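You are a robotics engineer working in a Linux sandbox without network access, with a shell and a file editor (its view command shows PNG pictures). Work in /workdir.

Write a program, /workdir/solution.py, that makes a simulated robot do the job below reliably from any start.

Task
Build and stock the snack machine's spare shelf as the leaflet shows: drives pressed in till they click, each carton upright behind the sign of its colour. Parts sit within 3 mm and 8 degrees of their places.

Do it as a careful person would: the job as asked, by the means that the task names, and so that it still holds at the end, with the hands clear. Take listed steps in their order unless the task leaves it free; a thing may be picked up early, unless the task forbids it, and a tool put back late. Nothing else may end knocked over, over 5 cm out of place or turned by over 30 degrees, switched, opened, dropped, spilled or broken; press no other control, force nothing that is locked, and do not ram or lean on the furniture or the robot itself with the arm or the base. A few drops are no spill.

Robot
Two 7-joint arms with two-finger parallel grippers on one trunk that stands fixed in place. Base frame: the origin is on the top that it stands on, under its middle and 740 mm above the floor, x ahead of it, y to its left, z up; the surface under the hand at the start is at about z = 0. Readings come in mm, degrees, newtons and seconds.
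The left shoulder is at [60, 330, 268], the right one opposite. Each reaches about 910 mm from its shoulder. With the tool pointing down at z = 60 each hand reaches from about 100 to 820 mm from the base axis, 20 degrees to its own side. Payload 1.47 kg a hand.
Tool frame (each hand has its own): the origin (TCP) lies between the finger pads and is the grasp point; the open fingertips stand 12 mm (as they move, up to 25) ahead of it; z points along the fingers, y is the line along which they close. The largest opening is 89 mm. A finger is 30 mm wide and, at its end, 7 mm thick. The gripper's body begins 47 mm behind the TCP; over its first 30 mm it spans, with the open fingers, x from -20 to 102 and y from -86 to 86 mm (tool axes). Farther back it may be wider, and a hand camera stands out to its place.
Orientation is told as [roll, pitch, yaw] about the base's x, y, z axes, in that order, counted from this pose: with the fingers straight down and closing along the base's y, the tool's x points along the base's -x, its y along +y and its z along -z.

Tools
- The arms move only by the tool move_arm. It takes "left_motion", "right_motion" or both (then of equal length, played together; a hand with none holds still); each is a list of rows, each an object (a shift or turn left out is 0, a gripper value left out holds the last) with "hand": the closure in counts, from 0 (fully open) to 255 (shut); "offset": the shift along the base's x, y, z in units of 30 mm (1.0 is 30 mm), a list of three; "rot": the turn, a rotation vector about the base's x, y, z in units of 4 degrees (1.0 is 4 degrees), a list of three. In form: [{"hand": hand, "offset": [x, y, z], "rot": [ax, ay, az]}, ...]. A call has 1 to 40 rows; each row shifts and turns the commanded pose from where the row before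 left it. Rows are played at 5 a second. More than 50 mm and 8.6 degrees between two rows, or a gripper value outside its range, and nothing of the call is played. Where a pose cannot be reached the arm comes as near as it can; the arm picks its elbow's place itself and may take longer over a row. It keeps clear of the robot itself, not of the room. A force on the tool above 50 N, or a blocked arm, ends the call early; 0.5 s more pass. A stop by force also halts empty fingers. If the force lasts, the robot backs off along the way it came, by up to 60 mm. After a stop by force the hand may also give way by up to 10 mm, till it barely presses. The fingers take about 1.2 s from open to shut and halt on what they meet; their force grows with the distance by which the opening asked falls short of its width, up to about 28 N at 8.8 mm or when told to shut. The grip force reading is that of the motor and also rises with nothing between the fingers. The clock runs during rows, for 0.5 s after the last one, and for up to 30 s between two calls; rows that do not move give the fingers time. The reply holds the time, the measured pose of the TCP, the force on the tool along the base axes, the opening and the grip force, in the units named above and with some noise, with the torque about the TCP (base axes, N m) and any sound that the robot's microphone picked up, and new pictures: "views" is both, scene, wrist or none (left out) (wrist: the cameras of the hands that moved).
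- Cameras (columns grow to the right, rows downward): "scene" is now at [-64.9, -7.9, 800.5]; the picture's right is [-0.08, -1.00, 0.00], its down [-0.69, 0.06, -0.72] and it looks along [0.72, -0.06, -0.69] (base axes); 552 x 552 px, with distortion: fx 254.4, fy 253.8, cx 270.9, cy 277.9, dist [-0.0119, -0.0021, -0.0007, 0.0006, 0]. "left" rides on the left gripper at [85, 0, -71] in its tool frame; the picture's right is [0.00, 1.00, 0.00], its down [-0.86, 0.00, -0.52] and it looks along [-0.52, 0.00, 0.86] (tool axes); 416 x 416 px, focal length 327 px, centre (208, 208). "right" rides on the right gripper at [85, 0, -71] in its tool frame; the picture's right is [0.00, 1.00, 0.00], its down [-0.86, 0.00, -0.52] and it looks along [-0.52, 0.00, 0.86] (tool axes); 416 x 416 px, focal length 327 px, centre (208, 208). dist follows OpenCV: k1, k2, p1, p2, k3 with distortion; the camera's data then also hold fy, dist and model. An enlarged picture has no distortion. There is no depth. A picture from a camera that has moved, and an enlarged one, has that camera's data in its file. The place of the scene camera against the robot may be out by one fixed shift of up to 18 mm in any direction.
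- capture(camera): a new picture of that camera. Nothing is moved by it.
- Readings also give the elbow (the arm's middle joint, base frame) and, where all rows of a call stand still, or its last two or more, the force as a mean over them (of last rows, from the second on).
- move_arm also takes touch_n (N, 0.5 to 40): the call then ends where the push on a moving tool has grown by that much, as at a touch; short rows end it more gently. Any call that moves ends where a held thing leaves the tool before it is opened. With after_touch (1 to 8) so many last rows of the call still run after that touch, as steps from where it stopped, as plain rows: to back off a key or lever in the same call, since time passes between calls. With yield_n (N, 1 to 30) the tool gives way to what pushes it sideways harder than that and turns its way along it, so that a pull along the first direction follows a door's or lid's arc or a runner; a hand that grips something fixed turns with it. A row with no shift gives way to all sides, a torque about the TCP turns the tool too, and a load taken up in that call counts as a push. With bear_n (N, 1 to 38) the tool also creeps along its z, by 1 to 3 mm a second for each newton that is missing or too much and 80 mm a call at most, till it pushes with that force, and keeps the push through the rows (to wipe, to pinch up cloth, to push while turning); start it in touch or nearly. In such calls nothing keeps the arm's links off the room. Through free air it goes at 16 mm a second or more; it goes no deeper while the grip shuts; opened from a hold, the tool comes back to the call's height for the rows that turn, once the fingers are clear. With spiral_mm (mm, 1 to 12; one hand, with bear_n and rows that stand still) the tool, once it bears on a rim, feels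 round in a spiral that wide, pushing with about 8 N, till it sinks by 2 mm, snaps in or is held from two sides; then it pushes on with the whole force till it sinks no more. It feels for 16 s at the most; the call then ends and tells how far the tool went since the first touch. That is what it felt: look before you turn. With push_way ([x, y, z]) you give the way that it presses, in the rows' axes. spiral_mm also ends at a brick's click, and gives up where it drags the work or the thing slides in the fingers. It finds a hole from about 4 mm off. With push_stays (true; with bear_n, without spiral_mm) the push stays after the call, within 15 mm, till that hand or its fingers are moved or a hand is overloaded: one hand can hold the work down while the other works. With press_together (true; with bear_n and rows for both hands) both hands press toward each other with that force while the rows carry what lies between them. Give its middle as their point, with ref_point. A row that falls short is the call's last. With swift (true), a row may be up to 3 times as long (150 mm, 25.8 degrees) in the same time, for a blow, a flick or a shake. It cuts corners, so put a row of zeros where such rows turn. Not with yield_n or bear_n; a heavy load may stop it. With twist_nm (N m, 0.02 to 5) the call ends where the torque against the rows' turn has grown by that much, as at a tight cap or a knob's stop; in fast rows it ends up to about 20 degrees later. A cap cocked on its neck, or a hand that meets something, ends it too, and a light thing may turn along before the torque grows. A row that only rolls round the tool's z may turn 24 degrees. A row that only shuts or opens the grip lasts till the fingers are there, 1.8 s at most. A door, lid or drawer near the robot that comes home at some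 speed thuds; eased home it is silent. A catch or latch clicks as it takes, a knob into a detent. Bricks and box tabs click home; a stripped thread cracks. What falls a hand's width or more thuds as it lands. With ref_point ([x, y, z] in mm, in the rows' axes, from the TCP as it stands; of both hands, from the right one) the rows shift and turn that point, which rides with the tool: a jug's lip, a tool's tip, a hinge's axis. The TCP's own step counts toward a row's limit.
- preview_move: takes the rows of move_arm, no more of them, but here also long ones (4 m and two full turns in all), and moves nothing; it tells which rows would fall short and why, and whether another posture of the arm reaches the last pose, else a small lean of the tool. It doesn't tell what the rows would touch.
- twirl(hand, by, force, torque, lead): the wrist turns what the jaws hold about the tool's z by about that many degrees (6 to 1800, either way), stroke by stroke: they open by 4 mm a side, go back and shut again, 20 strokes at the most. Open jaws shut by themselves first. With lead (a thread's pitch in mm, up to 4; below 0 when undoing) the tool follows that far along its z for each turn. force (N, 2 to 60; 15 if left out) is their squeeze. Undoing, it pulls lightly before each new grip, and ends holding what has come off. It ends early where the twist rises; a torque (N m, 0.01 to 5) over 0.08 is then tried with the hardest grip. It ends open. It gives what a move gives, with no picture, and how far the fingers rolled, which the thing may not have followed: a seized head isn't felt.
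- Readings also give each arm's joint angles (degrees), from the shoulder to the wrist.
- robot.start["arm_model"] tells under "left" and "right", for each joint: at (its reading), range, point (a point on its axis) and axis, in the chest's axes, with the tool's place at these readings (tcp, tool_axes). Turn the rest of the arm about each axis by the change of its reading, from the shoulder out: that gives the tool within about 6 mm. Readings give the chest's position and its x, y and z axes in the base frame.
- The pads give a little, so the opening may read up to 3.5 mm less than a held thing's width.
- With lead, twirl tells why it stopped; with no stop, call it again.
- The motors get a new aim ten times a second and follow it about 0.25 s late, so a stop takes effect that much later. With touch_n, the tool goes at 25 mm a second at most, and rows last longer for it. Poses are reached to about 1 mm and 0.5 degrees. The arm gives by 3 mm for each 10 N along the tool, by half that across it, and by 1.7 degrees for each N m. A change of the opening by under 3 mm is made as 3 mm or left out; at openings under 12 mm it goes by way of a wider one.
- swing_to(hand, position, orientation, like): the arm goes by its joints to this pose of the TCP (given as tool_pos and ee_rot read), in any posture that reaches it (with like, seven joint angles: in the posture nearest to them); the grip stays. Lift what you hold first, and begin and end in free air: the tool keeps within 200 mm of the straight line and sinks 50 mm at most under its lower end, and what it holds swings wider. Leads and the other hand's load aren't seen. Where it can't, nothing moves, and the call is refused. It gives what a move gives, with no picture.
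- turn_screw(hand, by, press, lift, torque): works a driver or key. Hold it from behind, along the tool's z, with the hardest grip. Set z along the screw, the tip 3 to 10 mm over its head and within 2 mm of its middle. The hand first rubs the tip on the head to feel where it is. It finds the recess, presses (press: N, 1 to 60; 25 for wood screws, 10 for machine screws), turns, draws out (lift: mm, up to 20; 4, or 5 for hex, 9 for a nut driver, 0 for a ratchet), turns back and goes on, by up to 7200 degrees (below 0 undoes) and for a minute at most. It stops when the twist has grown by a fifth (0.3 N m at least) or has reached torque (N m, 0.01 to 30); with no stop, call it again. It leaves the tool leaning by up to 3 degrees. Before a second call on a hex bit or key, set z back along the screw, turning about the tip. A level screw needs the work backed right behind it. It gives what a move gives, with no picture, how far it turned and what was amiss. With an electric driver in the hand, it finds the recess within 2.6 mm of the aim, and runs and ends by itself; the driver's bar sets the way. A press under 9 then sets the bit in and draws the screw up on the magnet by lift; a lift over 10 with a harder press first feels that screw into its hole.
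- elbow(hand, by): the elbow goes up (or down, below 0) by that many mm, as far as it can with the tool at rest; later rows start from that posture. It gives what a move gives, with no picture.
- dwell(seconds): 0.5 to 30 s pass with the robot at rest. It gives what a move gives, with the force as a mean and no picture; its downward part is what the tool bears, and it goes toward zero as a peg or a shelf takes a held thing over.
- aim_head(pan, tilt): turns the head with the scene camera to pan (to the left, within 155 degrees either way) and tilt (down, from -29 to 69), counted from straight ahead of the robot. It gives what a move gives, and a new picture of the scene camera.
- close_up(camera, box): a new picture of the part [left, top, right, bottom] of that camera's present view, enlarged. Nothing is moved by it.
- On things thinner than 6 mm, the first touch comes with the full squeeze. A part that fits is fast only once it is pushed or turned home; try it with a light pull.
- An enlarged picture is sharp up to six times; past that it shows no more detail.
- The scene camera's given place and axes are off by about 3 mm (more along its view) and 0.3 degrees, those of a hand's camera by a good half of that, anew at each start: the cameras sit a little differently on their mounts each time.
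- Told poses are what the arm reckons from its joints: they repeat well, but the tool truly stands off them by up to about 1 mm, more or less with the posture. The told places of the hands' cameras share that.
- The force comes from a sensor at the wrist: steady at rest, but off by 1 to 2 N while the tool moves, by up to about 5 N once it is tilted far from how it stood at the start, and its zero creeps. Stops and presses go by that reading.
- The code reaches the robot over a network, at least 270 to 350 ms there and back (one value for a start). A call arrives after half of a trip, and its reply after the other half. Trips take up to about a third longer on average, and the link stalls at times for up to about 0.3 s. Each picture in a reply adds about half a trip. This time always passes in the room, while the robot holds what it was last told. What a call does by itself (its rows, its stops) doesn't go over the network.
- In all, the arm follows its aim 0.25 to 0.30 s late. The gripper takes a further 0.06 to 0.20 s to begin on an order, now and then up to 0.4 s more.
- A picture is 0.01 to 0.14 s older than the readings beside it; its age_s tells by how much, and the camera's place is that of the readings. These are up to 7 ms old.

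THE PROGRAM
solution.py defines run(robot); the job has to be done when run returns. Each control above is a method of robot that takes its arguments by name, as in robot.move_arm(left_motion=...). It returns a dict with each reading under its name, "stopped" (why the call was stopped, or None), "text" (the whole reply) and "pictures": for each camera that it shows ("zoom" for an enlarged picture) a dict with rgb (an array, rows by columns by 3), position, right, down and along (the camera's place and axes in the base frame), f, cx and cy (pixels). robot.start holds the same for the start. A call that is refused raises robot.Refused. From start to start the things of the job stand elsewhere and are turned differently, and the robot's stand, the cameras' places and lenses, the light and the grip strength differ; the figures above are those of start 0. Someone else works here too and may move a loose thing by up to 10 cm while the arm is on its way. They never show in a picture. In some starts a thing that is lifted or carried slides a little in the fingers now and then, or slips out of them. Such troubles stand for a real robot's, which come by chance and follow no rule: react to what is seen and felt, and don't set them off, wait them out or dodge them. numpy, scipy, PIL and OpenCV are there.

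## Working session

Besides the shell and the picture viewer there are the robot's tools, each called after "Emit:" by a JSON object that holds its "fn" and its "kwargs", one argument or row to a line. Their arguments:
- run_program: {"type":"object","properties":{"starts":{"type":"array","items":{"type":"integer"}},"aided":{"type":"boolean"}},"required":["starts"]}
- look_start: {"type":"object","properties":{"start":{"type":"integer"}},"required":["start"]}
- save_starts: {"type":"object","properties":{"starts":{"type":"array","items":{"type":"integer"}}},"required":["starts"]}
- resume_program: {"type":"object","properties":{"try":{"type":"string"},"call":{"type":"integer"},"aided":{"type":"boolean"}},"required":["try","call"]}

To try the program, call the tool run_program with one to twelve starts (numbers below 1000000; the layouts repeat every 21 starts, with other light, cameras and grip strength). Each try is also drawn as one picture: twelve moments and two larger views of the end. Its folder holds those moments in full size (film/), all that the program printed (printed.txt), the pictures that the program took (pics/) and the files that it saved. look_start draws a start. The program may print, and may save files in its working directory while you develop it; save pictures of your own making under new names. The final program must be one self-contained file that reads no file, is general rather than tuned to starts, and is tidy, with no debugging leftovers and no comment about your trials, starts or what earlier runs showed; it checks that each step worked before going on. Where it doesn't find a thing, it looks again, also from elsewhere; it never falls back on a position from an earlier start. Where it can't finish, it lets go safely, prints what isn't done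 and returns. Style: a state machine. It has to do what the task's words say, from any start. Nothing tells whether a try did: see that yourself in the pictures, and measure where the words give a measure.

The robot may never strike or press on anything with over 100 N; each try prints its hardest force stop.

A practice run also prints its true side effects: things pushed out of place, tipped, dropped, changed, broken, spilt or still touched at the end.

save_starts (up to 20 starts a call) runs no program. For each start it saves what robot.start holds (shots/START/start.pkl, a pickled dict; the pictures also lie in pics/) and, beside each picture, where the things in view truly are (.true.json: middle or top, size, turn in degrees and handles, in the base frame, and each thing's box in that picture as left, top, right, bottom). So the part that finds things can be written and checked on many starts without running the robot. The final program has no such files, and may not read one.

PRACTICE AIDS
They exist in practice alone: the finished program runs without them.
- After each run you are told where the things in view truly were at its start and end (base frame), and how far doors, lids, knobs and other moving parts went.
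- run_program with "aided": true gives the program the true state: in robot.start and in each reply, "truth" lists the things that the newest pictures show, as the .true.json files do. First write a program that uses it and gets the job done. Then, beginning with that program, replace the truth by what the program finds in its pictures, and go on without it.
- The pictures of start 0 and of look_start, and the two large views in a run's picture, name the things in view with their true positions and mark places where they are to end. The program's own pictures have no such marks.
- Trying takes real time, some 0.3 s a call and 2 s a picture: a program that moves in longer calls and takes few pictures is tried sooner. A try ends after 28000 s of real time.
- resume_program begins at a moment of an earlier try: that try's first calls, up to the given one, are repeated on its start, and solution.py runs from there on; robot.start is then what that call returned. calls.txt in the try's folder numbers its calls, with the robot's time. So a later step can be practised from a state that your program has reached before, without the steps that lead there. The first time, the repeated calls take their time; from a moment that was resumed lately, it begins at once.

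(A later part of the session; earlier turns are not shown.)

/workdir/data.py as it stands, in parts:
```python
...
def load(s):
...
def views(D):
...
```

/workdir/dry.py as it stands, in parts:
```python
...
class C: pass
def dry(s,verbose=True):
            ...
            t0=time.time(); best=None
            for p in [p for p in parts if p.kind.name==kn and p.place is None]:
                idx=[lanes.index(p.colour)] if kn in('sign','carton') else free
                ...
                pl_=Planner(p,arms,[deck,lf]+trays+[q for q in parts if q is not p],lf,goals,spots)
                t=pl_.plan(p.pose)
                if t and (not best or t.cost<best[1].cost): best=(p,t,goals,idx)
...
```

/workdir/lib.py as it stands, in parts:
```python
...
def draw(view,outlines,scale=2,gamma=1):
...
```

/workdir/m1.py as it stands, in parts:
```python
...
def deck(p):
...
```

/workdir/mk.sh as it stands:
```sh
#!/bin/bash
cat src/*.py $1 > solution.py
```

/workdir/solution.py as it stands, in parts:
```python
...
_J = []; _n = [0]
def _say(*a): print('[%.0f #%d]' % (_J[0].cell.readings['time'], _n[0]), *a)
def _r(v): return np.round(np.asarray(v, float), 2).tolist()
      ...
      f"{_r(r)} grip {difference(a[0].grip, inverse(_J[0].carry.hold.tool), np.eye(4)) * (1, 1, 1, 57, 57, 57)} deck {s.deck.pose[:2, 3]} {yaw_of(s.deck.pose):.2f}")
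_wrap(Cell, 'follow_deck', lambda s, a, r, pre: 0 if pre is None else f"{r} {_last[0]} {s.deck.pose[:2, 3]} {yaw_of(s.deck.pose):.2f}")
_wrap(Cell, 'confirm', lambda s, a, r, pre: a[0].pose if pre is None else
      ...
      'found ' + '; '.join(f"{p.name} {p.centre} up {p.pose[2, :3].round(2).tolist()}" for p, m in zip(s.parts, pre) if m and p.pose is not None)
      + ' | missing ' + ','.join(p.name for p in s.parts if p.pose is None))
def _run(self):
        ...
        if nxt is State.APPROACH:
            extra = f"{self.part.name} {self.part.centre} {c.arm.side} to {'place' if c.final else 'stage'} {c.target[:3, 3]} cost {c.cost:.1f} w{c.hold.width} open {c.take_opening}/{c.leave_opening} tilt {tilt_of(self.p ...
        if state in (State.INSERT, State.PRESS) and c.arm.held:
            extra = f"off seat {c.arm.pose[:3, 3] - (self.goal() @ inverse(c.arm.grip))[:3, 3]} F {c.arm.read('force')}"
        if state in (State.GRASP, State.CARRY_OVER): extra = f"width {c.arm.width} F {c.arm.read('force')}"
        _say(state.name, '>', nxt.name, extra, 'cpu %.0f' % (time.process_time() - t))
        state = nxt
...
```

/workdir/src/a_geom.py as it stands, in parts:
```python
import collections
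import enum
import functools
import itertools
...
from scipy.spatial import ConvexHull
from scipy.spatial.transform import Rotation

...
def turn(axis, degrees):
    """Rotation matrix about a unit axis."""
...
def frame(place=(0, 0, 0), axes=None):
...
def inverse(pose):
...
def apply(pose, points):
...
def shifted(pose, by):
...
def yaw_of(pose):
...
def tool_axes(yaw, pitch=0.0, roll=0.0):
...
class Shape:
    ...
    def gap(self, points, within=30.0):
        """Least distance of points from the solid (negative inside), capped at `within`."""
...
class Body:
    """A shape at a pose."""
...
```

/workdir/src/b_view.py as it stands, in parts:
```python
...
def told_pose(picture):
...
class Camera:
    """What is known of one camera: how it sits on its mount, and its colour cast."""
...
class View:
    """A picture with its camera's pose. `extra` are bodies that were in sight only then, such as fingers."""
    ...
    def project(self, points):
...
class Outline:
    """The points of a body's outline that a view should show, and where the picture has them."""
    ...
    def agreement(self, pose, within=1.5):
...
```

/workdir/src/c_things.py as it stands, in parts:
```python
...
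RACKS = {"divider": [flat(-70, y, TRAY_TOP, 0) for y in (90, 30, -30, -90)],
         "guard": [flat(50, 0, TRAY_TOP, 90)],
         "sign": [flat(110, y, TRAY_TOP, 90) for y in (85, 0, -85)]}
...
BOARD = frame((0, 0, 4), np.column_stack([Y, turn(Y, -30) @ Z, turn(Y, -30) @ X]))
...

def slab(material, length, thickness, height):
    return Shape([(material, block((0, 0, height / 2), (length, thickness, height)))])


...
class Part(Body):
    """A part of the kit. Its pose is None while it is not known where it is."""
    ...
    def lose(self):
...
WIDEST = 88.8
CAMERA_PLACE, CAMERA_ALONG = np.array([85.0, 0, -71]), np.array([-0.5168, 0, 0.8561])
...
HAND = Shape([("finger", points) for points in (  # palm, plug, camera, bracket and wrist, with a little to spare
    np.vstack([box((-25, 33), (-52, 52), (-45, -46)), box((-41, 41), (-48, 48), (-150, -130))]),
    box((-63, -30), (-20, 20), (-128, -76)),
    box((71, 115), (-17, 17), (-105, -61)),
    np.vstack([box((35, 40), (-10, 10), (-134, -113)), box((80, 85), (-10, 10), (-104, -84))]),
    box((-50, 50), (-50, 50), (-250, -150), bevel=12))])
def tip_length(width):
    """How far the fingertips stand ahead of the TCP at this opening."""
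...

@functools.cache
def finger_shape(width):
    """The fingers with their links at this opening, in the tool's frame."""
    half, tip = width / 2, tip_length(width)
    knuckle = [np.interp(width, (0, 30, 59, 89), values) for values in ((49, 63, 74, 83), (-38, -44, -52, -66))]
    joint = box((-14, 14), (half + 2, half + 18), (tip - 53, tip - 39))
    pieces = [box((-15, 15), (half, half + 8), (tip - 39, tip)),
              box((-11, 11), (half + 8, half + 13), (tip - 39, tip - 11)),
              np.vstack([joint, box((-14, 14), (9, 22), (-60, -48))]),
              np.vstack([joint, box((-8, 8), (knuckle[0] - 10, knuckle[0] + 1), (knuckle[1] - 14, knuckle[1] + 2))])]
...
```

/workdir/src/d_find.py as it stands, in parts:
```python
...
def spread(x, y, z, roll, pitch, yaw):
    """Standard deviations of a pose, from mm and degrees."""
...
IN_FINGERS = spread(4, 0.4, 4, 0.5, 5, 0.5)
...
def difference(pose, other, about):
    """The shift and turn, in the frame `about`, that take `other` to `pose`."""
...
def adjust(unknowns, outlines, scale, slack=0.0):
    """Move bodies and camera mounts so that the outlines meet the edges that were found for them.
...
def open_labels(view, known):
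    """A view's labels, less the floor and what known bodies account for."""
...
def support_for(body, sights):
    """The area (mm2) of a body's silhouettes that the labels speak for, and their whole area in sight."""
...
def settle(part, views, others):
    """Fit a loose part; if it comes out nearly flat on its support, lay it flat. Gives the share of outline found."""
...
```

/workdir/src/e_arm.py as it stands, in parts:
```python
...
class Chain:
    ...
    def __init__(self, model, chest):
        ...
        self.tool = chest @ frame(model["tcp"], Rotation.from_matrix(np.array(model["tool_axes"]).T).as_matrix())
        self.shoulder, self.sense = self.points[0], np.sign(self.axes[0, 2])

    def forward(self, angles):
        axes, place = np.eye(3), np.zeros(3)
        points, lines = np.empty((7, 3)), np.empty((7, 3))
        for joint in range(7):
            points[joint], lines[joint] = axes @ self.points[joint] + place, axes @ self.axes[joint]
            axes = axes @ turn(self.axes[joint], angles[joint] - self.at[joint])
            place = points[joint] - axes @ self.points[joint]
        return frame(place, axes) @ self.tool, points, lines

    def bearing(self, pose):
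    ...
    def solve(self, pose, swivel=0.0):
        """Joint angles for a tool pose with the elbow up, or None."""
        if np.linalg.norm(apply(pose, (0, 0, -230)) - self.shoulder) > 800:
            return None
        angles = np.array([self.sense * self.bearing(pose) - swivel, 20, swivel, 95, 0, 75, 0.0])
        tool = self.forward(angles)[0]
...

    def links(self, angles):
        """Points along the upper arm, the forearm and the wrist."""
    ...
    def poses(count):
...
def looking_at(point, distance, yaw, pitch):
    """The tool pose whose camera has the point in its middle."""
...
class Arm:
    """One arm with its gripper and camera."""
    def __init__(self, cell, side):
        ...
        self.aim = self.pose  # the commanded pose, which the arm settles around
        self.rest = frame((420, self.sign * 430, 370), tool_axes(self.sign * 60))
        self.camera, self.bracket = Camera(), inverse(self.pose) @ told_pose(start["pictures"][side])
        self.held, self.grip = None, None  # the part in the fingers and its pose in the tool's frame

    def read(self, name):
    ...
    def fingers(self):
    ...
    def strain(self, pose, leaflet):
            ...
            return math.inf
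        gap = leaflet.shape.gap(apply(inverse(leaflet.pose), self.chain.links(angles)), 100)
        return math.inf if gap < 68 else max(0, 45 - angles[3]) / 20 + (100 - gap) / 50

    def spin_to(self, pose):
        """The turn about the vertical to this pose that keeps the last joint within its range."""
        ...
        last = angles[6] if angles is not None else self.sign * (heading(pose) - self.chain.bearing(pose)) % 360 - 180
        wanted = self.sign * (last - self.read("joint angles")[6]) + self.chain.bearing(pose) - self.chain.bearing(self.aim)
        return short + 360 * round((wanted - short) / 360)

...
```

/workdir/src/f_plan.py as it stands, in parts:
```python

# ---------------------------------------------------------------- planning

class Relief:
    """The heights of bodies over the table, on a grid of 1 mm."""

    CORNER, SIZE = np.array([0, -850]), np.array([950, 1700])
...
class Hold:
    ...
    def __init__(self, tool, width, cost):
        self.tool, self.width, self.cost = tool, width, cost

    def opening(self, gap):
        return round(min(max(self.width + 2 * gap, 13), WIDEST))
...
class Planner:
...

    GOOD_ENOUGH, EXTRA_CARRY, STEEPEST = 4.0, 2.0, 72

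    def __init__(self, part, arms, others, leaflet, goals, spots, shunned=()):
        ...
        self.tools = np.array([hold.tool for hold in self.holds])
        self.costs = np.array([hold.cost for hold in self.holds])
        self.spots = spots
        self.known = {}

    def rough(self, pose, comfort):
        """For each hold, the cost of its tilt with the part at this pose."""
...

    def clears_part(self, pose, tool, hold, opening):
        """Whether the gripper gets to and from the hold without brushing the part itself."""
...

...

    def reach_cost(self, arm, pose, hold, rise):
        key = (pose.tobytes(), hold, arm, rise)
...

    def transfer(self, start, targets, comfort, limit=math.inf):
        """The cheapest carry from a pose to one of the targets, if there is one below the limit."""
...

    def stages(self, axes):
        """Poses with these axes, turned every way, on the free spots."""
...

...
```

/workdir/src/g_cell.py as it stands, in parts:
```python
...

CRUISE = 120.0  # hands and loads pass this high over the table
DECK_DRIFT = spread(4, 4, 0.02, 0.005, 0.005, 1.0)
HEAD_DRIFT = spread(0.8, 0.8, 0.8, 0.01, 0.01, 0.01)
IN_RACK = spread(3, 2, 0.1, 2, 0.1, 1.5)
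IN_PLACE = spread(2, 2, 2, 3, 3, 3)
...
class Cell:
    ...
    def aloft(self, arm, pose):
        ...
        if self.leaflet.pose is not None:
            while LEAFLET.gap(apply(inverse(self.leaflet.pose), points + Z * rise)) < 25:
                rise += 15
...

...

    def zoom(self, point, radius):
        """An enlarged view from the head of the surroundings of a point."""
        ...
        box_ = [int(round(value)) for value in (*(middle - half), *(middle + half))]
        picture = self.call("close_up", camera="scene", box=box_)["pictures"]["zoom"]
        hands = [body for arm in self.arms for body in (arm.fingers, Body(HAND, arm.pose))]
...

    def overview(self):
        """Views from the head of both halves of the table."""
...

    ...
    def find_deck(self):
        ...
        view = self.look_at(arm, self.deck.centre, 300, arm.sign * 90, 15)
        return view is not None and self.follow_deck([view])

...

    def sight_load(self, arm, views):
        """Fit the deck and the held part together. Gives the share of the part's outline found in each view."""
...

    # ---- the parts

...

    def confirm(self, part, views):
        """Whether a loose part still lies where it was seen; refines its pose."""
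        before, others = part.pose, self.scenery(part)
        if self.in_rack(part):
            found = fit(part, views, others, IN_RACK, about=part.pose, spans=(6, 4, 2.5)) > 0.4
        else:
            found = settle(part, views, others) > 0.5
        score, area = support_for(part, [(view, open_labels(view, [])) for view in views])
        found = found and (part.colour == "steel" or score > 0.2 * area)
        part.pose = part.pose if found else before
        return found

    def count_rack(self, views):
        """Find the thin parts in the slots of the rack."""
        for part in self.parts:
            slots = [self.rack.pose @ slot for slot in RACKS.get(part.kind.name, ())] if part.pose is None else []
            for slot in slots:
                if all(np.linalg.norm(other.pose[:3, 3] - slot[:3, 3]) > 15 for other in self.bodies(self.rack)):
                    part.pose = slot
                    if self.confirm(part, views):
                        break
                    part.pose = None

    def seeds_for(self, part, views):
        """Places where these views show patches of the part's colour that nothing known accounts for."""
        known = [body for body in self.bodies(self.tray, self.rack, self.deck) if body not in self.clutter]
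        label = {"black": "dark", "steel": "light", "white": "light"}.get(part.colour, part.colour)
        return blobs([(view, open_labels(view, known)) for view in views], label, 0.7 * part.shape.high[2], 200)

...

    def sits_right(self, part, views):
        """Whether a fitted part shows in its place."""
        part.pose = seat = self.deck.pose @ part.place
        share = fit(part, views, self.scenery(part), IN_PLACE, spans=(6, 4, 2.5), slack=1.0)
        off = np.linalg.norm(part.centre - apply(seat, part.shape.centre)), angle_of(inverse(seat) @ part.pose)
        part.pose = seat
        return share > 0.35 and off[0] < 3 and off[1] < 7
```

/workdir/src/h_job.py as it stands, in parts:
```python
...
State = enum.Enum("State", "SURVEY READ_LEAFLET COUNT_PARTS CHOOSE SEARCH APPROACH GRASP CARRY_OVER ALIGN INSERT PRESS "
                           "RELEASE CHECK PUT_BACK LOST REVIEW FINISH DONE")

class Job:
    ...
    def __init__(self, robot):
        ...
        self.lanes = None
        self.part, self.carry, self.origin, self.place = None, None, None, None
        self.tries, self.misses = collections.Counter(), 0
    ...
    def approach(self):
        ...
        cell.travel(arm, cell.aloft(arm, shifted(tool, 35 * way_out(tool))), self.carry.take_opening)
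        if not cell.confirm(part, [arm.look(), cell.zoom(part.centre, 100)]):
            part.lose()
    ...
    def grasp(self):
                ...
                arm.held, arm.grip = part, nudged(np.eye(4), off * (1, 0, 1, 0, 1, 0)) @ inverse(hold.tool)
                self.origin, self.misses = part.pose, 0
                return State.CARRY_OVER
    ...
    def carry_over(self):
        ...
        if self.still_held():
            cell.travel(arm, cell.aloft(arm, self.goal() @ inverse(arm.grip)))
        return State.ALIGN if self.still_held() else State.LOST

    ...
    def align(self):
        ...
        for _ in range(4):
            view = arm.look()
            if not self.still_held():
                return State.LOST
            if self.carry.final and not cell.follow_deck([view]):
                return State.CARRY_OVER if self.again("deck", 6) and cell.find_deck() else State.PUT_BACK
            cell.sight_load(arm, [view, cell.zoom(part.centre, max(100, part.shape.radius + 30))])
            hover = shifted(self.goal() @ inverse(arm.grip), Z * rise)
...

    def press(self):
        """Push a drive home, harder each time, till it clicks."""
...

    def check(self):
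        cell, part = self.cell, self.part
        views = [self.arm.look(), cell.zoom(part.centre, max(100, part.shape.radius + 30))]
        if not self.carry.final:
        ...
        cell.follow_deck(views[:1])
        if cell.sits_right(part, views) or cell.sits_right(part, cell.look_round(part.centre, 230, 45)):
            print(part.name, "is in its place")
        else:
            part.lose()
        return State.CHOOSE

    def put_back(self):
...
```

```bash
cd /workdir && python - <<'EOF'
s=open('src/e_arm.py').read()
s=s.replace('''        self.shoulder, self.sense = self.points[0], np.sign(self.axes[0, 2])
''','''        self.shoulder, self.sense = self.points[0], np.sign(self.axes[0, 2])
        self.span = np.linalg.norm(np.diff(self.points[[1, 3, 5]], axis=0), axis=1).sum()
        wrist = apply(inverse(self.tool), self.points[5])
        self.wrist_back, self.wrist_aside = -wrist[2], np.linalg.norm(wrist[:2])

    def slack(self, poses):
        """About how much farther the arm could stretch than these tool poses ask."""
        out = poses[..., :3, 3] - self.wrist_back * poses[..., :3, 2] - self.shoulder
        along = np.sum(out * poses[..., :3, 2], -1)
        return self.span - np.hypot(along, np.sqrt(np.maximum(np.sum(out * out, -1) - along ** 2, 0)) - self.wrist_aside)
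''')
s=s.replace('''        if np.linalg.norm(apply(pose, (0, 0, -230)) - self.shoulder) > 800:
            return None
''','''        if self.slack(pose) < 0:
            return None
''')
s=s.replace('''        gap = leaflet.shape.gap(apply(inverse(leaflet.pose), self.chain.links(angles)), 100)
        return math.inf if gap < 68 else max(0, 45 - angles[3]) / 20 + (100 - gap) / 50
''','''        gap = gap_to_sheet(leaflet, self.chain.links(angles))
        return math.inf if gap < 64 else max(0, 45 - angles[3]) / 20 + (max(0, 95 - gap) / 20) ** 2
''')
open('src/e_arm.py','w').write(s)
s=open('src/c_things.py').read()
s=s.replace('''def slab(''','''def gap_to_sheet(leaflet, points):
    local = apply(inverse(leaflet.pose @ BOARD), points)
    return np.linalg.norm(local - np.clip(local, (-210, 0, -3), (210, 297, 0)), axis=1).min()


def slab(''')
open('src/c_things.py','w').write(s)
s=open('src/g_cell.py').read()
s=s.replace("LEAFLET.gap(apply(inverse(self.leaflet.pose), points + Z * rise)) < 25","gap_to_sheet(self.leaflet, points + Z * rise) < 30")
open('src/g_cell.py','w').write(s)

s=open('src/f_plan.py').read()
a=s.index('    def rough('); b=s.index('    def clears_part')
s=s[:a]+'''    def rough(self, pose, comfort, rise):
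        """For each arm and hold, the cost of its tilt with the part at this pose; infinite if plainly impossible."""
        tools = pose @ self.tools
        tilts = np.degrees(np.arccos(np.clip(-tools[:, 2, 2], -1, 1)))
        raised = tools + frame(Z * rise) - np.eye(4)
        fits = np.array([arm.chain.slack(raised) > 2 for arm in self.arms])
        fits &= (tilts < self.STEEPEST) & (np.abs(tools[:, 2, 1]) < 0.6)
        rest = np.flatnonzero(fits.any(0))
        points = apply(pose, self.feelers[rest].reshape(-1, 3))
        blocked = (points[:, 2] - self.relief.under(points, 1) < 1.5).reshape(len(rest), self.feelers.shape[1]).any(1)
        fits[:, rest[blocked]] = False
        return np.where(fits, (tilts / comfort) ** 2, np.inf)

'''+s[b:]
s=s.replace('''        self.costs = np.array([hold.cost for hold in self.holds])
''','''        self.costs = np.array([hold.cost for hold in self.holds])
        self.feelers = np.array([hold.feelers for hold in self.holds])
''')
s=s.replace('''        self.tool, self.width, self.cost = tool, width, cost
''','''        self.tool, self.width, self.cost = tool, width, cost
        self.feelers = apply(tool, gripper_corners(self.opening(3.5)))
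''')
a=s.index('    def transfer('); b=s.index('    def stages')
s=s[:a]+'''    def transfer(self, start, targets, comfort, limit):
        """The cheapest carry from a pose to one of the targets, if there is one below the limit."""
        best, taking = None, self.costs + self.rough(start, 35, CRUISE)
        if taking.min() >= limit:
            return None
        bounds = np.array([taking + self.rough(target, comfort, CRUISE) for target in targets])
        order = np.argsort(bounds, axis=None)[:self.PATIENCE]
        for which, side, index in zip(*np.unravel_index(order, bounds.shape)):
            arm, hold, target, cost = self.arms[side], self.holds[index], targets[which], bounds[which, side, index]
            if cost >= limit:
                break
            take, take_opening = self.room_for(start, hold, ((8, 0), (4, 0.6)))
            cost += take + (0.0 if arm.sign * (start[1, 3] - target[1, 3]) > 0 else 0.5)
            if cost < limit:
                leave, leave_opening = self.room_for(target, hold, ((6, 0), (3.5, 0.2)))
                cost += leave
            for pose in (start, target):
                cost += self.reach_cost(arm, pose, hold) if cost < limit else 0
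            if cost < limit:
                best, limit = Transfer(arm, hold, take_opening, leave_opening, target, cost), cost - 0.1
        return best

'''+s[b:]
a=s.index('    def reach_cost('); b=s.index('    def transfer')
s=s[:a]+'''    def reach_cost(self, arm, pose, hold):
        key = (pose.tobytes(), hold, arm)
        if key not in self.known:
            tool = pose @ hold.tool
            self.known[key] = arm.strain(tool, self.leaflet)
            if self.known[key] < math.inf:
                self.known[key] = max(self.known[key], arm.strain(shifted(tool, Z * CRUISE), self.leaflet))
        return self.known[key]

'''+s[b:]
s=s.replace("GOOD_ENOUGH, EXTRA_CARRY, STEEPEST = 4.0, 2.0, 72","GOOD_ENOUGH, EXTRA_CARRY, STEEPEST, PATIENCE = 4.0, 2.0, 72, 1500")
s=s.replace('''# ---------------------------------------------------------------- planning
''','''# ---------------------------------------------------------------- planning

CRUISE = 120.0  # hands and loads pass this high over the table

''')
open('src/f_plan.py','w').write(s)
s=open('src/g_cell.py').read()
s=s.replace("CRUISE = 120.0  # hands and loads pass this high over the table\n","")
open('src/g_cell.py','w').write(s)
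s=open('src/c_things.py').read()
s+='''

@functools.cache
def gripper_corners(width):
    """A few of the gripper's outermost points: enough to rule out most poses that it can't take."""
    return np.vstack([np.vstack([corners[:8] for corners in finger_shape(width).corners[::4]]),
                      np.vstack([corners[8:] for corners in finger_shape(width).corners[3::4]]),
                      HAND.corners[0], HAND.corners[2]])
'''
open('src/c_things.py','w').write(s)
EOF
cat > t19.py <<'EOF'
from dry import *
c=C(); c.robot=C(); c.robot.start=c.readings=pickle.load(open(f'shots/1/start.pkl','rb'))
a=Arm(c,'right'); ch=a.chain; print(ch.span,ch.wrist_back,ch.wrist_aside)
rng=np.random.default_rng(0); R=[]
sl=ch.slack
for i in range(1500):
    T=frame((rng.uniform(350,750),rng.uniform(-400,300),rng.uniform(30,220)),tool_axes(rng.uniform(-180,180),rng.uniform(-60,60)))
    s=sl(T); ch.slack=lambda p:1; q=ch.solve(T); R.append((s,q is not None,q[3] if q is not None else 0))
R=np.array(R)
for lo in (-100,-30,-15,-8,-4,0,4,8,15,30,60):
    m=(R[:,0]>lo)&(R[:,0]<lo+ (4 if abs(lo)<9 else 15)); print(lo,m.sum(),R[m,1].mean().round(2),R[m&(R[:,1]>0),2].mean().round() if R[m,1].any() else '')
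EOF
python t19.py; sed -i 's/t=pl_.plan(p.pose)/t=pl_.plan(p.pose,carries)/; s/for p in \[p for p in parts if p.kind.name==kn and p.place is None\]:/for carries,p in [(n,p) for n in (1,3) for p in parts if p.kind.name==kn and p.place is None]:/; s/spots=sorted.*/spots=sorted(itertools.product(range(350,661,30),range(-520,581,30)),key=lambda q:math.dist(q,p.centre[:2])+math.dist(q,dp[:2,3]))/' dry.py; (timeout 550 python dry.py q 1 2 3 4 5 6 7 8 > d1.txt &  timeout 550 python dry.py q 9 10 11 12 13 14 15 18 > d2.txt; wait); cat d1.txt d2.txt | cut -c1-170
```

```text
648.8463751868176 246.79918341110982 76.02567373992423
-100 21 0.0 
-30 42 0.0 
-15 44 0.0 
-8 14 0.0 
-4 11 0.0 
0 14 0.57 32.0
4 16 1.0 38.0
8 10 1.0 43.0
15 44 0.93 53.0
30 42 0.95 61.0
60 41 0.98 75.0
start 1 deck [501.8   6.5] 9 leaflet [271.6  29.7]
  drive         [606.  435.9  23. ] up[-0.  1.  0.] -> [560. 260.   8.] left cost 6.5 w44 open 60/56 tilt 40/50  tcp[ 0.  19.5 33.3] t 10.4
start 2 deck [495.5 -88.4] 179 leaflet [277.6 -43.2]
  pusher        [688.5 329.   20. ] up[-0.  1. -0.] -> [590.  138.9  28. ] left cost 13.2 w23 open 39/35 tilt 0/0  tcp[ 0.  17.7  8.6] t 17.5
  pusher        [590. 170.  28.] up[0. 1. 0.] -> [590. 170.   8.] left cost 9.2 w23 open 39/35 tilt 60/30  tcp[ 0.  15.7 31.6] t 1.5
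start 3 deck [486.3 -51.6] -171 leaflet [269.6  35.3]
start 4 deck [487.3 -58.8] 20 leaflet [270.7  42.1]
  drive         [599.3 166.8  23. ] up[0. 1. 0.] -> [590. 140.   8.] right cost 7.7 w44 open 60/56 tilt 30/60  tcp[ 0.  21.2 29.3] t 44.3
  drive         [600.5 224.7  23. ] up[ 0.  1. -0.] -> [590. 230.   8.] left cost 7.4 w44 open 60/56 tilt 30/60  tcp[ 0.  26.4 32.3] t 7.7
start 5 deck [489.2 -72.3] 94 leaflet [280.6  19.4]
start 6 deck [471.   26.9] 0 leaflet [290.1 -11.4]
start 7 deck [523.9  31.2] -81 leaflet [319.  10.]
  drive         [604.4 329.9  23. ] up[-0.  1.  0.] -> [590. 260.   8.] left cost 6.5 w44 open 60/56 tilt 40/50  tcp[ 0.  19.5 33.3] t 7.3
start 8 deck [482.6 -33.6] -3 leaflet [273.8 -30.1]
  drive         [576.6 382.2  23. ] up[ 0.  1. -0.] -> [560. 350.   8.] left cost 7.1 w44 open 60/56 tilt 30/60  tcp[ 0.  21.2 29.3] t 16.2
  drive         [574.6 216.4  23. ] up[-0.  1. -0.] -> [590. 110.   0.] left cost 7.4 w44 open 60/56 tilt 30/60  tcp[ 0.  26.4 32.3] t 6.7
start 9 deck [ 488.9 -113.3] -2 leaflet [256.9 -27.3]
  drive         [604.6 140.6  23. ] up[0. 1. 0.] -> [560.  50.   0.] left cost 6.8 w44 open 60/56 tilt 50/40  tcp[ 0.  16.5 36.7] t 17.2
  drive         [606.8 231.   23. ] up[-0.  1. -0.] -> [590. 170.   8.] left cost 8.8 w44 open 60/56 tilt 20/70  tcp[ 0.  31.9 28.6] t 9.1
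start 10 deck [457.8  24.7] 94 leaflet [291.2  18.8]
start 11 deck [533.6 -21.1] -86 leaflet [289.4 -11.2]
  drive         [593.7 217.3  23. ] up[-0.  1.  0.] -> [590.  270.5  23. ] left cost 11.2 w39 open 55/51 tilt 0/0  tcp[ 0.  12.7 19.5] t 68.9
  drive         [590. 290.  23.] up[0. 1. 0.] -> [590. 350.   8.] left cost 7.7 w44 open 60/56 tilt 50/40  tcp[ 0.  16.5 36.7] t 3.4
start 12 deck [532.2  13.5] 5 leaflet [298.3  -1.5]
  pusher        [452.8 519.7  20. ] up[-0.  1. -0.] -> [470. 410.   8.] left cost 8.7 w23 open 39/35 tilt 60/30  tcp[ 0.  15.7 31.6] t 1.9
start 13 deck [438.8 -75.5] 87 leaflet [288.4 -13.4]
  drive         [607.3 166.   23. ] up[-0.  1. -0.] -> [530. 200.   8.] right cost 6.5 w44 open 60/56 tilt 50/40  tcp[ 0.  16.5 36.7] t 7.0
start 14 deck [587.7 -77.8] 99 leaflet [315.8 -53.4]
  drive         [592.4 167.6  23. ] up[-0.  1.  0.] -> [590. 140.   8.] left cost 7.2 w44 open 60/56 tilt 30/60  tcp[ 0.  26.4 32.3] t 11.6
  green sign    [ 601.1 -376.1   22. ] up[-0. -0.  1.] -> goal right cost 7.7 w3 open 19/15 tilt 20/20  tcp[-10.3   0.   42.2] t 4.1
start 15 deck [501.7 170.7] 4 leaflet [311.1  75.4]
  drive         [591.6 507.4  23. ] up[-0.  1. -0.] -> [590. 470.   8.] left cost 7.5 w44 open 60/56 tilt 30/60  tcp[ 0.  26.4 32.3] t 5.0
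start 18 deck [506.2 -91.7] -7 leaflet [272.9  -9.2]
```

```bash
cd /workdir && python - <<'EOF'
s=open('src/a_geom.py').read()
s=s.replace("import collections\n","import collections\nimport copy\n")
open('src/a_geom.py','w').write(s)

s=open('src/e_arm.py').read()
s=s.replace("tool_axes(self.sign * 60))","tool_axes(self.sign * 150))")
s=s.replace('''        self.held, self.grip = None, None  # the part in the fingers and its pose in the tool's frame
''','''        self.wide = View(start["pictures"][side], self.camera, self.pose @ self.bracket)
        self.held, self.grip = None, None  # the part in the fingers and its pose in the tool's frame
''')
s=s.replace('''    def spin_to(self, pose):''','''    def skeleton(self, pose):
        """Points along the middle of the arm and the hand, for a pose within reach."""
        angles = self.chain.solve(pose)
        hand = apply(pose, [(0, 0, 0), (0, 0, -75), (0, 0, -150), CAMERA_PLACE])
        return hand if angles is None else np.vstack([self.chain.links(angles), hand])

    def spin_to(self, pose):''')
open('src/e_arm.py','w').write(s)

s=open('src/g_cell.py').read()
s=s.replace("HEAD_DRIFT = spread(0.8, 0.8, 0.8, 0.01, 0.01, 0.01)","VIEW_DRIFT = spread(1, 1, 1, 0.01, 0.01, 0.01)")
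s=s.replace("IN_RACK = spread(3, 2, 0.1, 2, 0.1, 1.5)","IN_RACK = spread(0.4, 0.4, 0.1, 0.5, 0.05, 0.3)")
a=s.index('    def zoom('); b=s.index('    def overview')
s=s[:a]+'''    def zoom(self, point, radius, arm=None):
        """An enlarged view of the surroundings of a point, from this arm's camera or else from the head."""
        wide = arm.wide if arm else self.panorama
        if arm:
            wide.told = arm.pose @ arm.bracket
        half = min(wide.f * radius / wide.local(point)[2], wide.size.min() / 2 - 1)
        middle = np.clip(wide.project(point), half, wide.size - half - 1)
        corners = [int(round(value)) for value in (*(middle - half), *(middle + half))]
        picture = self.call("close_up", camera=arm.side if arm else "scene", box=corners)["pictures"]["zoom"]
        hands = [other.fingers for other in self.arms] + [Body(HAND, other.pose) for other in self.arms if other is not arm]
        return View(picture, wide.camera, wide.told if arm else told_pose(picture), hands)

    def post_witness(self, busy, pose):
        """Bring the free hand to where its camera sees the face of a thin part at this pose. Gives that arm, or None."""
        arm = self.left if busy is self.right else self.right
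        point = apply(pose, 30 * Z)
        taken = np.vstack([busy.skeleton(busy.pose), busy.skeleton(shifted(busy.pose, point - busy.pose[:3, 3]))])
        options = []
        for bearing, distance in itertools.product(arm.sign * np.arange(40, 141, 10), (430, 500)):
            tool = looking_at(point, distance, bearing + 180, -22)
            cost = arm.strain(tool, self.leaflet) + 3 * abs(turn(Z, bearing)[:, 0] @ pose[:3, 0]) ** 2 + distance / 500
            if cost < math.inf and self.aloft(arm, tool)[2, 3] < tool[2, 3] + 1 and cdist(arm.skeleton(tool), taken).min() > 170:
                options.append((cost, tool))
        if not options:
            return None
        self.travel(arm, min(options, key=lambda option: option[0])[1], WIDEST)
        return arm

    def views_of(self, part, arm, witness=None):
        """Views of a part from the hand that is at it, from the head and from a witness."""
        radius = max(80, part.shape.radius + 30)
        return [arm.look(), self.zoom(part.centre, radius)] + ([self.zoom(part.centre, radius, witness)] if witness else [])

'''+s[b:]
a=s.index('    def sight_load('); b=s.index('    # ---- the parts')
s=s[:a]+'''    def fit_with_deck(self, part, views, expected, about, deviation):
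        """Fit a part and the deck together, trusting the first view's pose. Gives the share of the part's outline found."""
        unknowns = [(self.deck, self.deck.pose, frame(self.deck.centre), DECK_DRIFT), (part, expected, about, deviation)]
        for view in views[1:]:
            view.camera = copy.copy(view.camera)
            unknowns.append((view.camera, view.camera.mount, np.eye(4), VIEW_DRIFT))
        for span in (12, 7, 4, 2.5):
            outlines = [(body, Outline(view, body, self.scenery(), spacing).search(min(span, widest)))
                        for body, spacing, widest in ((part, 3, 12), (self.deck, 6, 5)) for view in views]
            adjust(unknowns, outlines, span / 2.5)
        found = np.concatenate([outline.agreement(part.pose, 2) for _, outline in outlines[:len(views)]])
        return found.sum() / max(len(found), 20)

    def sight_load(self, arm, views, grip):
        """Measure how the held part, first taken with this grip, now sits in the fingers."""
        share = self.fit_with_deck(arm.held, views, arm.pose @ grip, arm.pose, IN_FINGERS)
        arm.grip = inverse(arm.pose) @ arm.held.pose
        self.carry_along()
        return share

'''+s[b:]
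a=s.index('    def confirm('); b=s.index('    def seeds_for')
s=s[:a]+'''    def confirm(self, part, views):
        """Whether a loose part still lies where it was seen; refines its pose."""
        before, others = part.pose, self.scenery(part)
        if self.in_rack(part):
            found = fit(part, views, others, IN_RACK, about=part.pose, spans=(5, 3), slack=2.0) > 0.3
        else:
            found = settle(part, views, others) > 0.5 and (part.colour == "steel" or self.colour_share(part, views) > 0.15)
        part.pose = part.pose if found else before
        return found

    @staticmethod
    def colour_share(part, views):
        score, area = support_for(part, [(view, open_labels(view, [])) for view in views])
        return score / max(area, 1.0)

    def count_rack(self, views):
        """Find the thin parts in the slots of the rack."""
        for name, slots in RACKS.items():
            for slot in [self.rack.pose @ slot for slot in slots]:
                missing = [Part(part.kind, part.colour, slot) for part in self.parts if part.kind.name == name and part.pose is None]
                if not missing or any(np.linalg.norm(body.pose[:3, 3] - slot[:3, 3]) < 15 for body in self.bodies(self.rack)):
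                    continue
                best = max(missing, key=lambda part: self.colour_share(part, views))
                if (name != "sign" or self.colour_share(best, views) > 0.1) and self.confirm(best, views):
                    next(part for part in self.parts if part.name == best.name and part.pose is None).pose = best.pose

'''+s[b:]
a=s.index('    def sits_right(')
s=s[:a]+'''    def sits_right(self, part, views):
        """Whether a fitted part shows in its place."""
        part.pose = self.deck.pose @ part.place
        share = self.fit_with_deck(part, views, part.pose, frame(part.centre), IN_PLACE) if views else 0
        off = difference(part.pose, self.deck.pose @ part.place, frame(part.centre))
        self.carry_along()
        return share > 0.4 and np.linalg.norm(off[:3]) < 3 and np.linalg.norm(off[3:]) < math.radians(7)
'''
open('src/g_cell.py','w').write(s)
s=open('src/a_geom.py').read()
s=s.replace("from scipy.spatial.transform","from scipy.spatial.distance import cdist\nfrom scipy.spatial.transform")
open('src/a_geom.py','w').write(s)

s=open('src/h_job.py').read()
s=s.replace('"RELEASE CHECK PUT_BACK','"RELEASE PRESS_HOME CHECK PUT_BACK')
s=s.replace("self.part, self.carry, self.origin, self.place = None, None, None, None","self.part, self.carry, self.origin, self.place, self.first_grip, self.witness = [None] * 6")
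s=s.replace("cell.confirm(part, [arm.look(), cell.zoom(part.centre, 100)])","cell.confirm(part, cell.views_of(part, arm))")
s=s.replace("self.origin, self.misses = part.pose, 0","self.origin, self.first_grip, self.misses = part.pose, arm.grip, 0")
s=s.replace('''            cell.travel(arm, cell.aloft(arm, self.goal() @ inverse(arm.grip)))
''','''            if self.witness:
                cell.park(self.witness)
            cell.travel(arm, cell.aloft(arm, self.goal() @ inverse(arm.grip)))
        self.witness = cell.post_witness(arm, self.goal()) if self.part.kind.thin and self.still_held() else None
''').replace('''            if self.witness:
                cell.park(self.witness)
''','')
s=s.replace("            view = arm.look()\n","            views = cell.views_of(part, arm, self.witness)\n").replace("cell.follow_deck([view]):","cell.follow_deck(views[:1]):")
s=s.replace("cell.sight_load(arm, [view, cell.zoom(part.centre, max(100, part.shape.radius + 30))])","cell.sight_load(arm, views, self.first_grip)")
a=s.index('    def press('); b=s.index('    def check(')
s=s[:a]+'''    def clicked(self):
        """Whether the last that was heard of a drive was its snapping in."""
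        return self.cell.sounds.rfind("snap") > self.cell.sounds.rfind("pop")

    def press(self):
        """Push the drive home while it is still in the fingers."""
        self.arm.follow([self.arm.aim] * 8, bear_n=22, push_way=[0, 0, -1])
        return State.RELEASE

    def release(self):
        arm, part = self.arm, self.part
        arm.set_opening(self.carry.leave_opening)
        arm.held, arm.aim, part.pose = None, arm.pose, self.goal()
        part.place = self.place if self.carry.final else None
        self.withdraw()
        return State.CHECK

    def press_home(self):
        """Press on a drive's top with shut fingers, harder each time, till it clicks."""
        cell, arm, part = self.cell, self.arm, self.part
        top = frame(apply(part.pose, Z * (part.shape.high[2] + tip_length(0))), arm.aim[:3, :3])
        cell.travel(arm, shifted(top, 15 * Z), 0)
        arm.move(shifted(top, -5 * Z), 2.5, touch_n=4)
        for force in (24, 31, 38):
            if not self.clicked():
                arm.follow([arm.aim] * 8, bear_n=force, push_way=[0, 0, -1])
        arm.move(shifted(top, 60 * Z), 20)
        if not self.clicked():
            self.unclicked.add(part)
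        return State.CHOOSE

'''+s[b:]
s=s.replace("views = [self.arm.look(), cell.zoom(part.centre, max(100, part.shape.radius + 30))]","views = cell.views_of(part, self.arm, self.witness)")
s=s.replace('''        if cell.sits_right(part, views) or cell.sits_right(part, cell.look_round(part.centre, 230, 45)):
            print(part.name, "is in its place")
        else:
            part.lose()
        return State.CHOOSE
''','''        if not cell.sits_right(part, views) and not cell.sits_right(part, cell.look_round(part.centre, 230, 45)):
            part.lose()
            return State.CHOOSE
        print(part.name, "is in its place")
        return State.PRESS_HOME if part.kind.name == "drive" and not self.clicked() else State.CHOOSE
''')
open('src/h_job.py','w').write(s)
EOF
cat > dev.py <<'EOF'


# ---- development logging
import pickle, time, traceback
np.set_printoptions(suppress=True, precision=1, linewidth=200)
_J = []; _n = [0, 0]; _LOG = []; _REC = []; _TR = {}
def _say(*a): _LOG.append('[%.0f #%d] ' % (_J[0].cell.readings['time'], _n[0]) + ' '.join(map(str, a)))
def _r(v): return np.round(np.asarray(v, float), 2).tolist()
_K = (1, 1, 1, 57, 57, 57)
_call = Cell.call
def _c(self, name, **k):
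    r = _call(self, name, **k); _n[0] += 1; _n[1] += len(r.get('pictures') or {})
    if r.get('truth'): _TR['now'] = _TR.get('now', [])[-60:] + [(_n[0], t) for t in r['truth']]
    if r.get('stopped') and 'as was asked' not in str(r['stopped']) or r.get('heard'): _say('  !', name, str(r.get('stopped'))[:120], '|', r.get('heard'))
    return r
Cell.call = _c
def _true(p):
    c = [t for n, t in _TR.get('now', []) if n >= _n[0] - 2 and p.kind.name in t['name'] and (p.colour in t['name'] or len(p.kind.shapes) == 1)]
    if not c: return ''
    t = min(c, key=lambda t: np.linalg.norm(t['centre'] - p.centre)); e = p.centre - t['centre']
    return f" | err {e @ p.pose[:3, :3]} tilt {t.get('tilt')} yaw {t.get('yaw')}" if np.linalg.norm(e) < 40 else ' | none near'
_vi = View.__init__
def _v(self, *a, **k): _vi(self, *a, **k); self.serial = _n[1]
View.__init__ = _v
_follow = Arm.follow
def _f(self, poses, opening=None, **k):
    r = _follow(self, poses, opening, **k)
    e = difference(self.pose, poses[-1], frame(poses[-1][:3, 3])) * _K
    if r['stopped'] and 'as was asked' in r['stopped']: _say('  touch', self.side, 'at', self.pose[:3, 3], 'short', e[:3], 'F', self.read('force'), 'T', _r(self.read('wrist_torque')))
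    elif np.abs(e).max() > 2.5 and 'bear_n' not in k: _say('  SHORT', self.side, e, self.read('joint angles'), self.read('force'), [l for l in r['text'].split('\n') if not l.startswith(('left', 'right', 'chest', 'head', 'time'))])
    return r
Arm.follow = _f
def _state(c): return [(b.pose, getattr(b, 'place', None)) for b in [c.deck, c.leaflet, c.tray, c.rack] + c.parts]
def _vm(v): return (v.serial, v.told, v.camera.mount, v.camera.gain, v.f, v.middle, [('hand' if b.shape is HAND else next(w for w in range(90) if finger_shape(w) is b.shape), b.pose) for b in v.extra])
def _wrap(cls, name, show):
    f = getattr(cls, name)
    def g(self, *a, **k):
        vs = next((x for x in a if isinstance(x, list) and x and isinstance(x[0], View)), [])
        p = a[0].held if a and isinstance(a[0], Arm) else a[0] if a and isinstance(a[0], Part) else None
        _REC.append(dict(name=name, call=_n[0], views=[_vm(v) for v in vs], state=_state(self), part=self.parts.index(p) if p in self.parts else None,
                         tool=a[0].pose if a and isinstance(a[0], Arm) else None, more=[x for x in a if isinstance(x, np.ndarray)], truth=[t for n, t in _TR.get('now', []) if n >= _n[0] - 2]))
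        i = len(_REC) - 1; pre = show(self, a, None, None); r = f(self, *a, **k); _say('  ', name, 'r%d' % i, show(self, a, r, pre)); return r
    setattr(cls, name, g)
_fit = fit; _last = []
def fit(*a, **k):
    r = _fit(*a, **k); _last[:] = [round(r, 2), a[0].pose]; return r
_fwd = Cell.fit_with_deck
def _w(self, part, *a):
    r = _fwd(self, part, *a); _last[:] = [round(r, 2), part.pose, _true(part)]; return r
Cell.fit_with_deck = _w
_cal = calibrate
def calibrate(*a, **k):
    r = _cal(*a, **k); _say('   calibrate %.2f' % r, difference(a[0].mount, np.eye(4), np.eye(4)) * _K, a[3].pose[:2, 3]); return r
_wrap(Cell, 'sight_load', lambda s, a, r, pre: 0 if pre is None else
      f"{r:.2f} n{len(a[1])} grip {difference(a[0].grip, inverse(_J[0].carry.hold.tool), np.eye(4)) * _K} deck {s.deck.pose[:2, 3]} {yaw_of(s.deck.pose):.2f}{_last[2]}")
_wrap(Cell, 'follow_deck', lambda s, a, r, pre: 0 if pre is None else f"{r} {_last[0]} {s.deck.pose[:2, 3]} {yaw_of(s.deck.pose):.2f}")
_wrap(Cell, 'confirm', lambda s, a, r, pre: a[0].pose if pre is None else
      f"{a[0].name} {r} {_last[0]} {a[0].centre} moved {difference(_last[1], pre, frame(a[0].centre)) * _K}{_true(a[0])}")
_wrap(Cell, 'sits_right', lambda s, a, r, pre: 0 if pre is None else
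      f"{a[0].name} {r} {_last[0]} off {difference(_last[1], a[0].pose, a[0].pose @ frame(a[0].shape.centre)) * _K}{_true(a[0])}")
_wrap(Cell, 'refresh', lambda s, a, r, pre: [p.pose is None for p in s.parts] if pre is None else
      'found ' + '; '.join(f"{p.name} {p.centre} {'' if p.pose[2, 2] > .99 else p.pose[2, :3].round(2).tolist()}" for p, m in zip(s.parts, pre) if m and p.pose is not None)
      + ' | missing ' + ','.join(p.name for p in s.parts if p.pose is None))
_print = print
def print(*a): _say('=', *a)
def _save():
    open('log.txt', 'w').write('\n'.join(_LOG) + '\n'); pickle.dump(_REC, open('rec.pkl', 'wb'))
def _run(self):
    _J.append(self); state = State.SURVEY; seen = collections.Counter()
    try:
      while state is not State.DONE:
        t = time.process_time(); nxt = getattr(self, state.name.lower())(); c = self.carry; extra = ''; seen[state.name] += 1
        if nxt is State.APPROACH:
            extra = f"{self.part.name} {self.part.centre} {c.arm.side} to {'place' if c.final else 'stage'} {c.target[:3, 3]} cost {c.cost:.1f} w{c.hold.width} open {c.take_opening}/{c.leave_opening} tilt {tilt_of(self.part.pose @ c.hold.tool):.0f}/{tilt_of(c.target @ c.hold.tool):.0f} tcp {c.hold.tool[:3, 3]}"
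        if state in (State.INSERT, State.PRESS) and c.arm.held:
            extra = f"off seat {c.arm.pose[:3, 3] - (self.goal() @ inverse(c.arm.grip))[:3, 3]} F {c.arm.read('force')}"
        if state in (State.GRASP, State.CARRY_OVER): extra = f"width {c.arm.width} F {c.arm.read('force')} grip {c.arm.read('grasp_force')}"
        _say(state.name, '>', nxt.name, extra, 'cpu %.0f' % (time.process_time() - t))
        state = nxt
        if self.cell.readings['time'] > 2400: _say('= DEV TIME LIMIT'); break
    except Exception: _say('= CRASH', traceback.format_exc()); _print(traceback.format_exc()[-600:])
    _save(); _print([l for l in _LOG if '] = ' in l][-1], {k: v for k, v in seen.items() if k in ('SURVEY', 'SEARCH', 'GRASP', 'INSERT', 'PUT_BACK', 'LOST', 'PRESS_HOME')})
Job.run = _run
EOF
cat > replay.py <<'EOF'
from lib import *
np.set_printoptions(suppress=True,precision=1,linewidth=200)
_K=(1,1,1,57,57,57)
class _R: pass
def recs(run): return pickle.load(open(f'/workdir/runs/{run}/rec.pkl','rb'))
def replay(run,i,R=None):
    r=(R or recs(run))[i]
    files=sorted(glob.glob(f'/workdir/runs/{run}/pics/*.png'),key=lambda f:int(os.path.basename(f).split('_')[0]))[2:]
    rb=_R(); rb.start=pickle.load(open('/workdir/shots/1/start.pkl','rb')); c=Cell(rb)
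    for b,(pose,place) in zip([c.deck,c.leaflet,c.tray,c.rack]+c.parts,r['state']):
        b.pose=pose
        if isinstance(b,Part): b.place=place
    vs=[]
    for serial,told,mount,gain,f,mid,extra in r['views']:
        cam=Camera(); cam.mount=mount; cam.gain=gain
        vs.append(View(dict(rgb=cv2.imread(files[serial])[:,:,::-1],f=f,cx=mid[0]+.5,cy=mid[1]+.5),cam,told,[Body(HAND if w=='hand' else finger_shape(w),p) for w,p in extra]))
    return c,(None if r['part'] is None else c.parts[r['part']]),vs,r
def show(c,bodies,vs,size=560,span=2.5):
    return [cv2.resize(draw(v,[Outline(v,b,c.scenery(),3).search(span) for b in bodies],2,.8),(size,size),interpolation=cv2.INTER_AREA) for v in vs]
EOF
./mk.sh dev.py; python -c "import solution"
```

```text
(no output)
```

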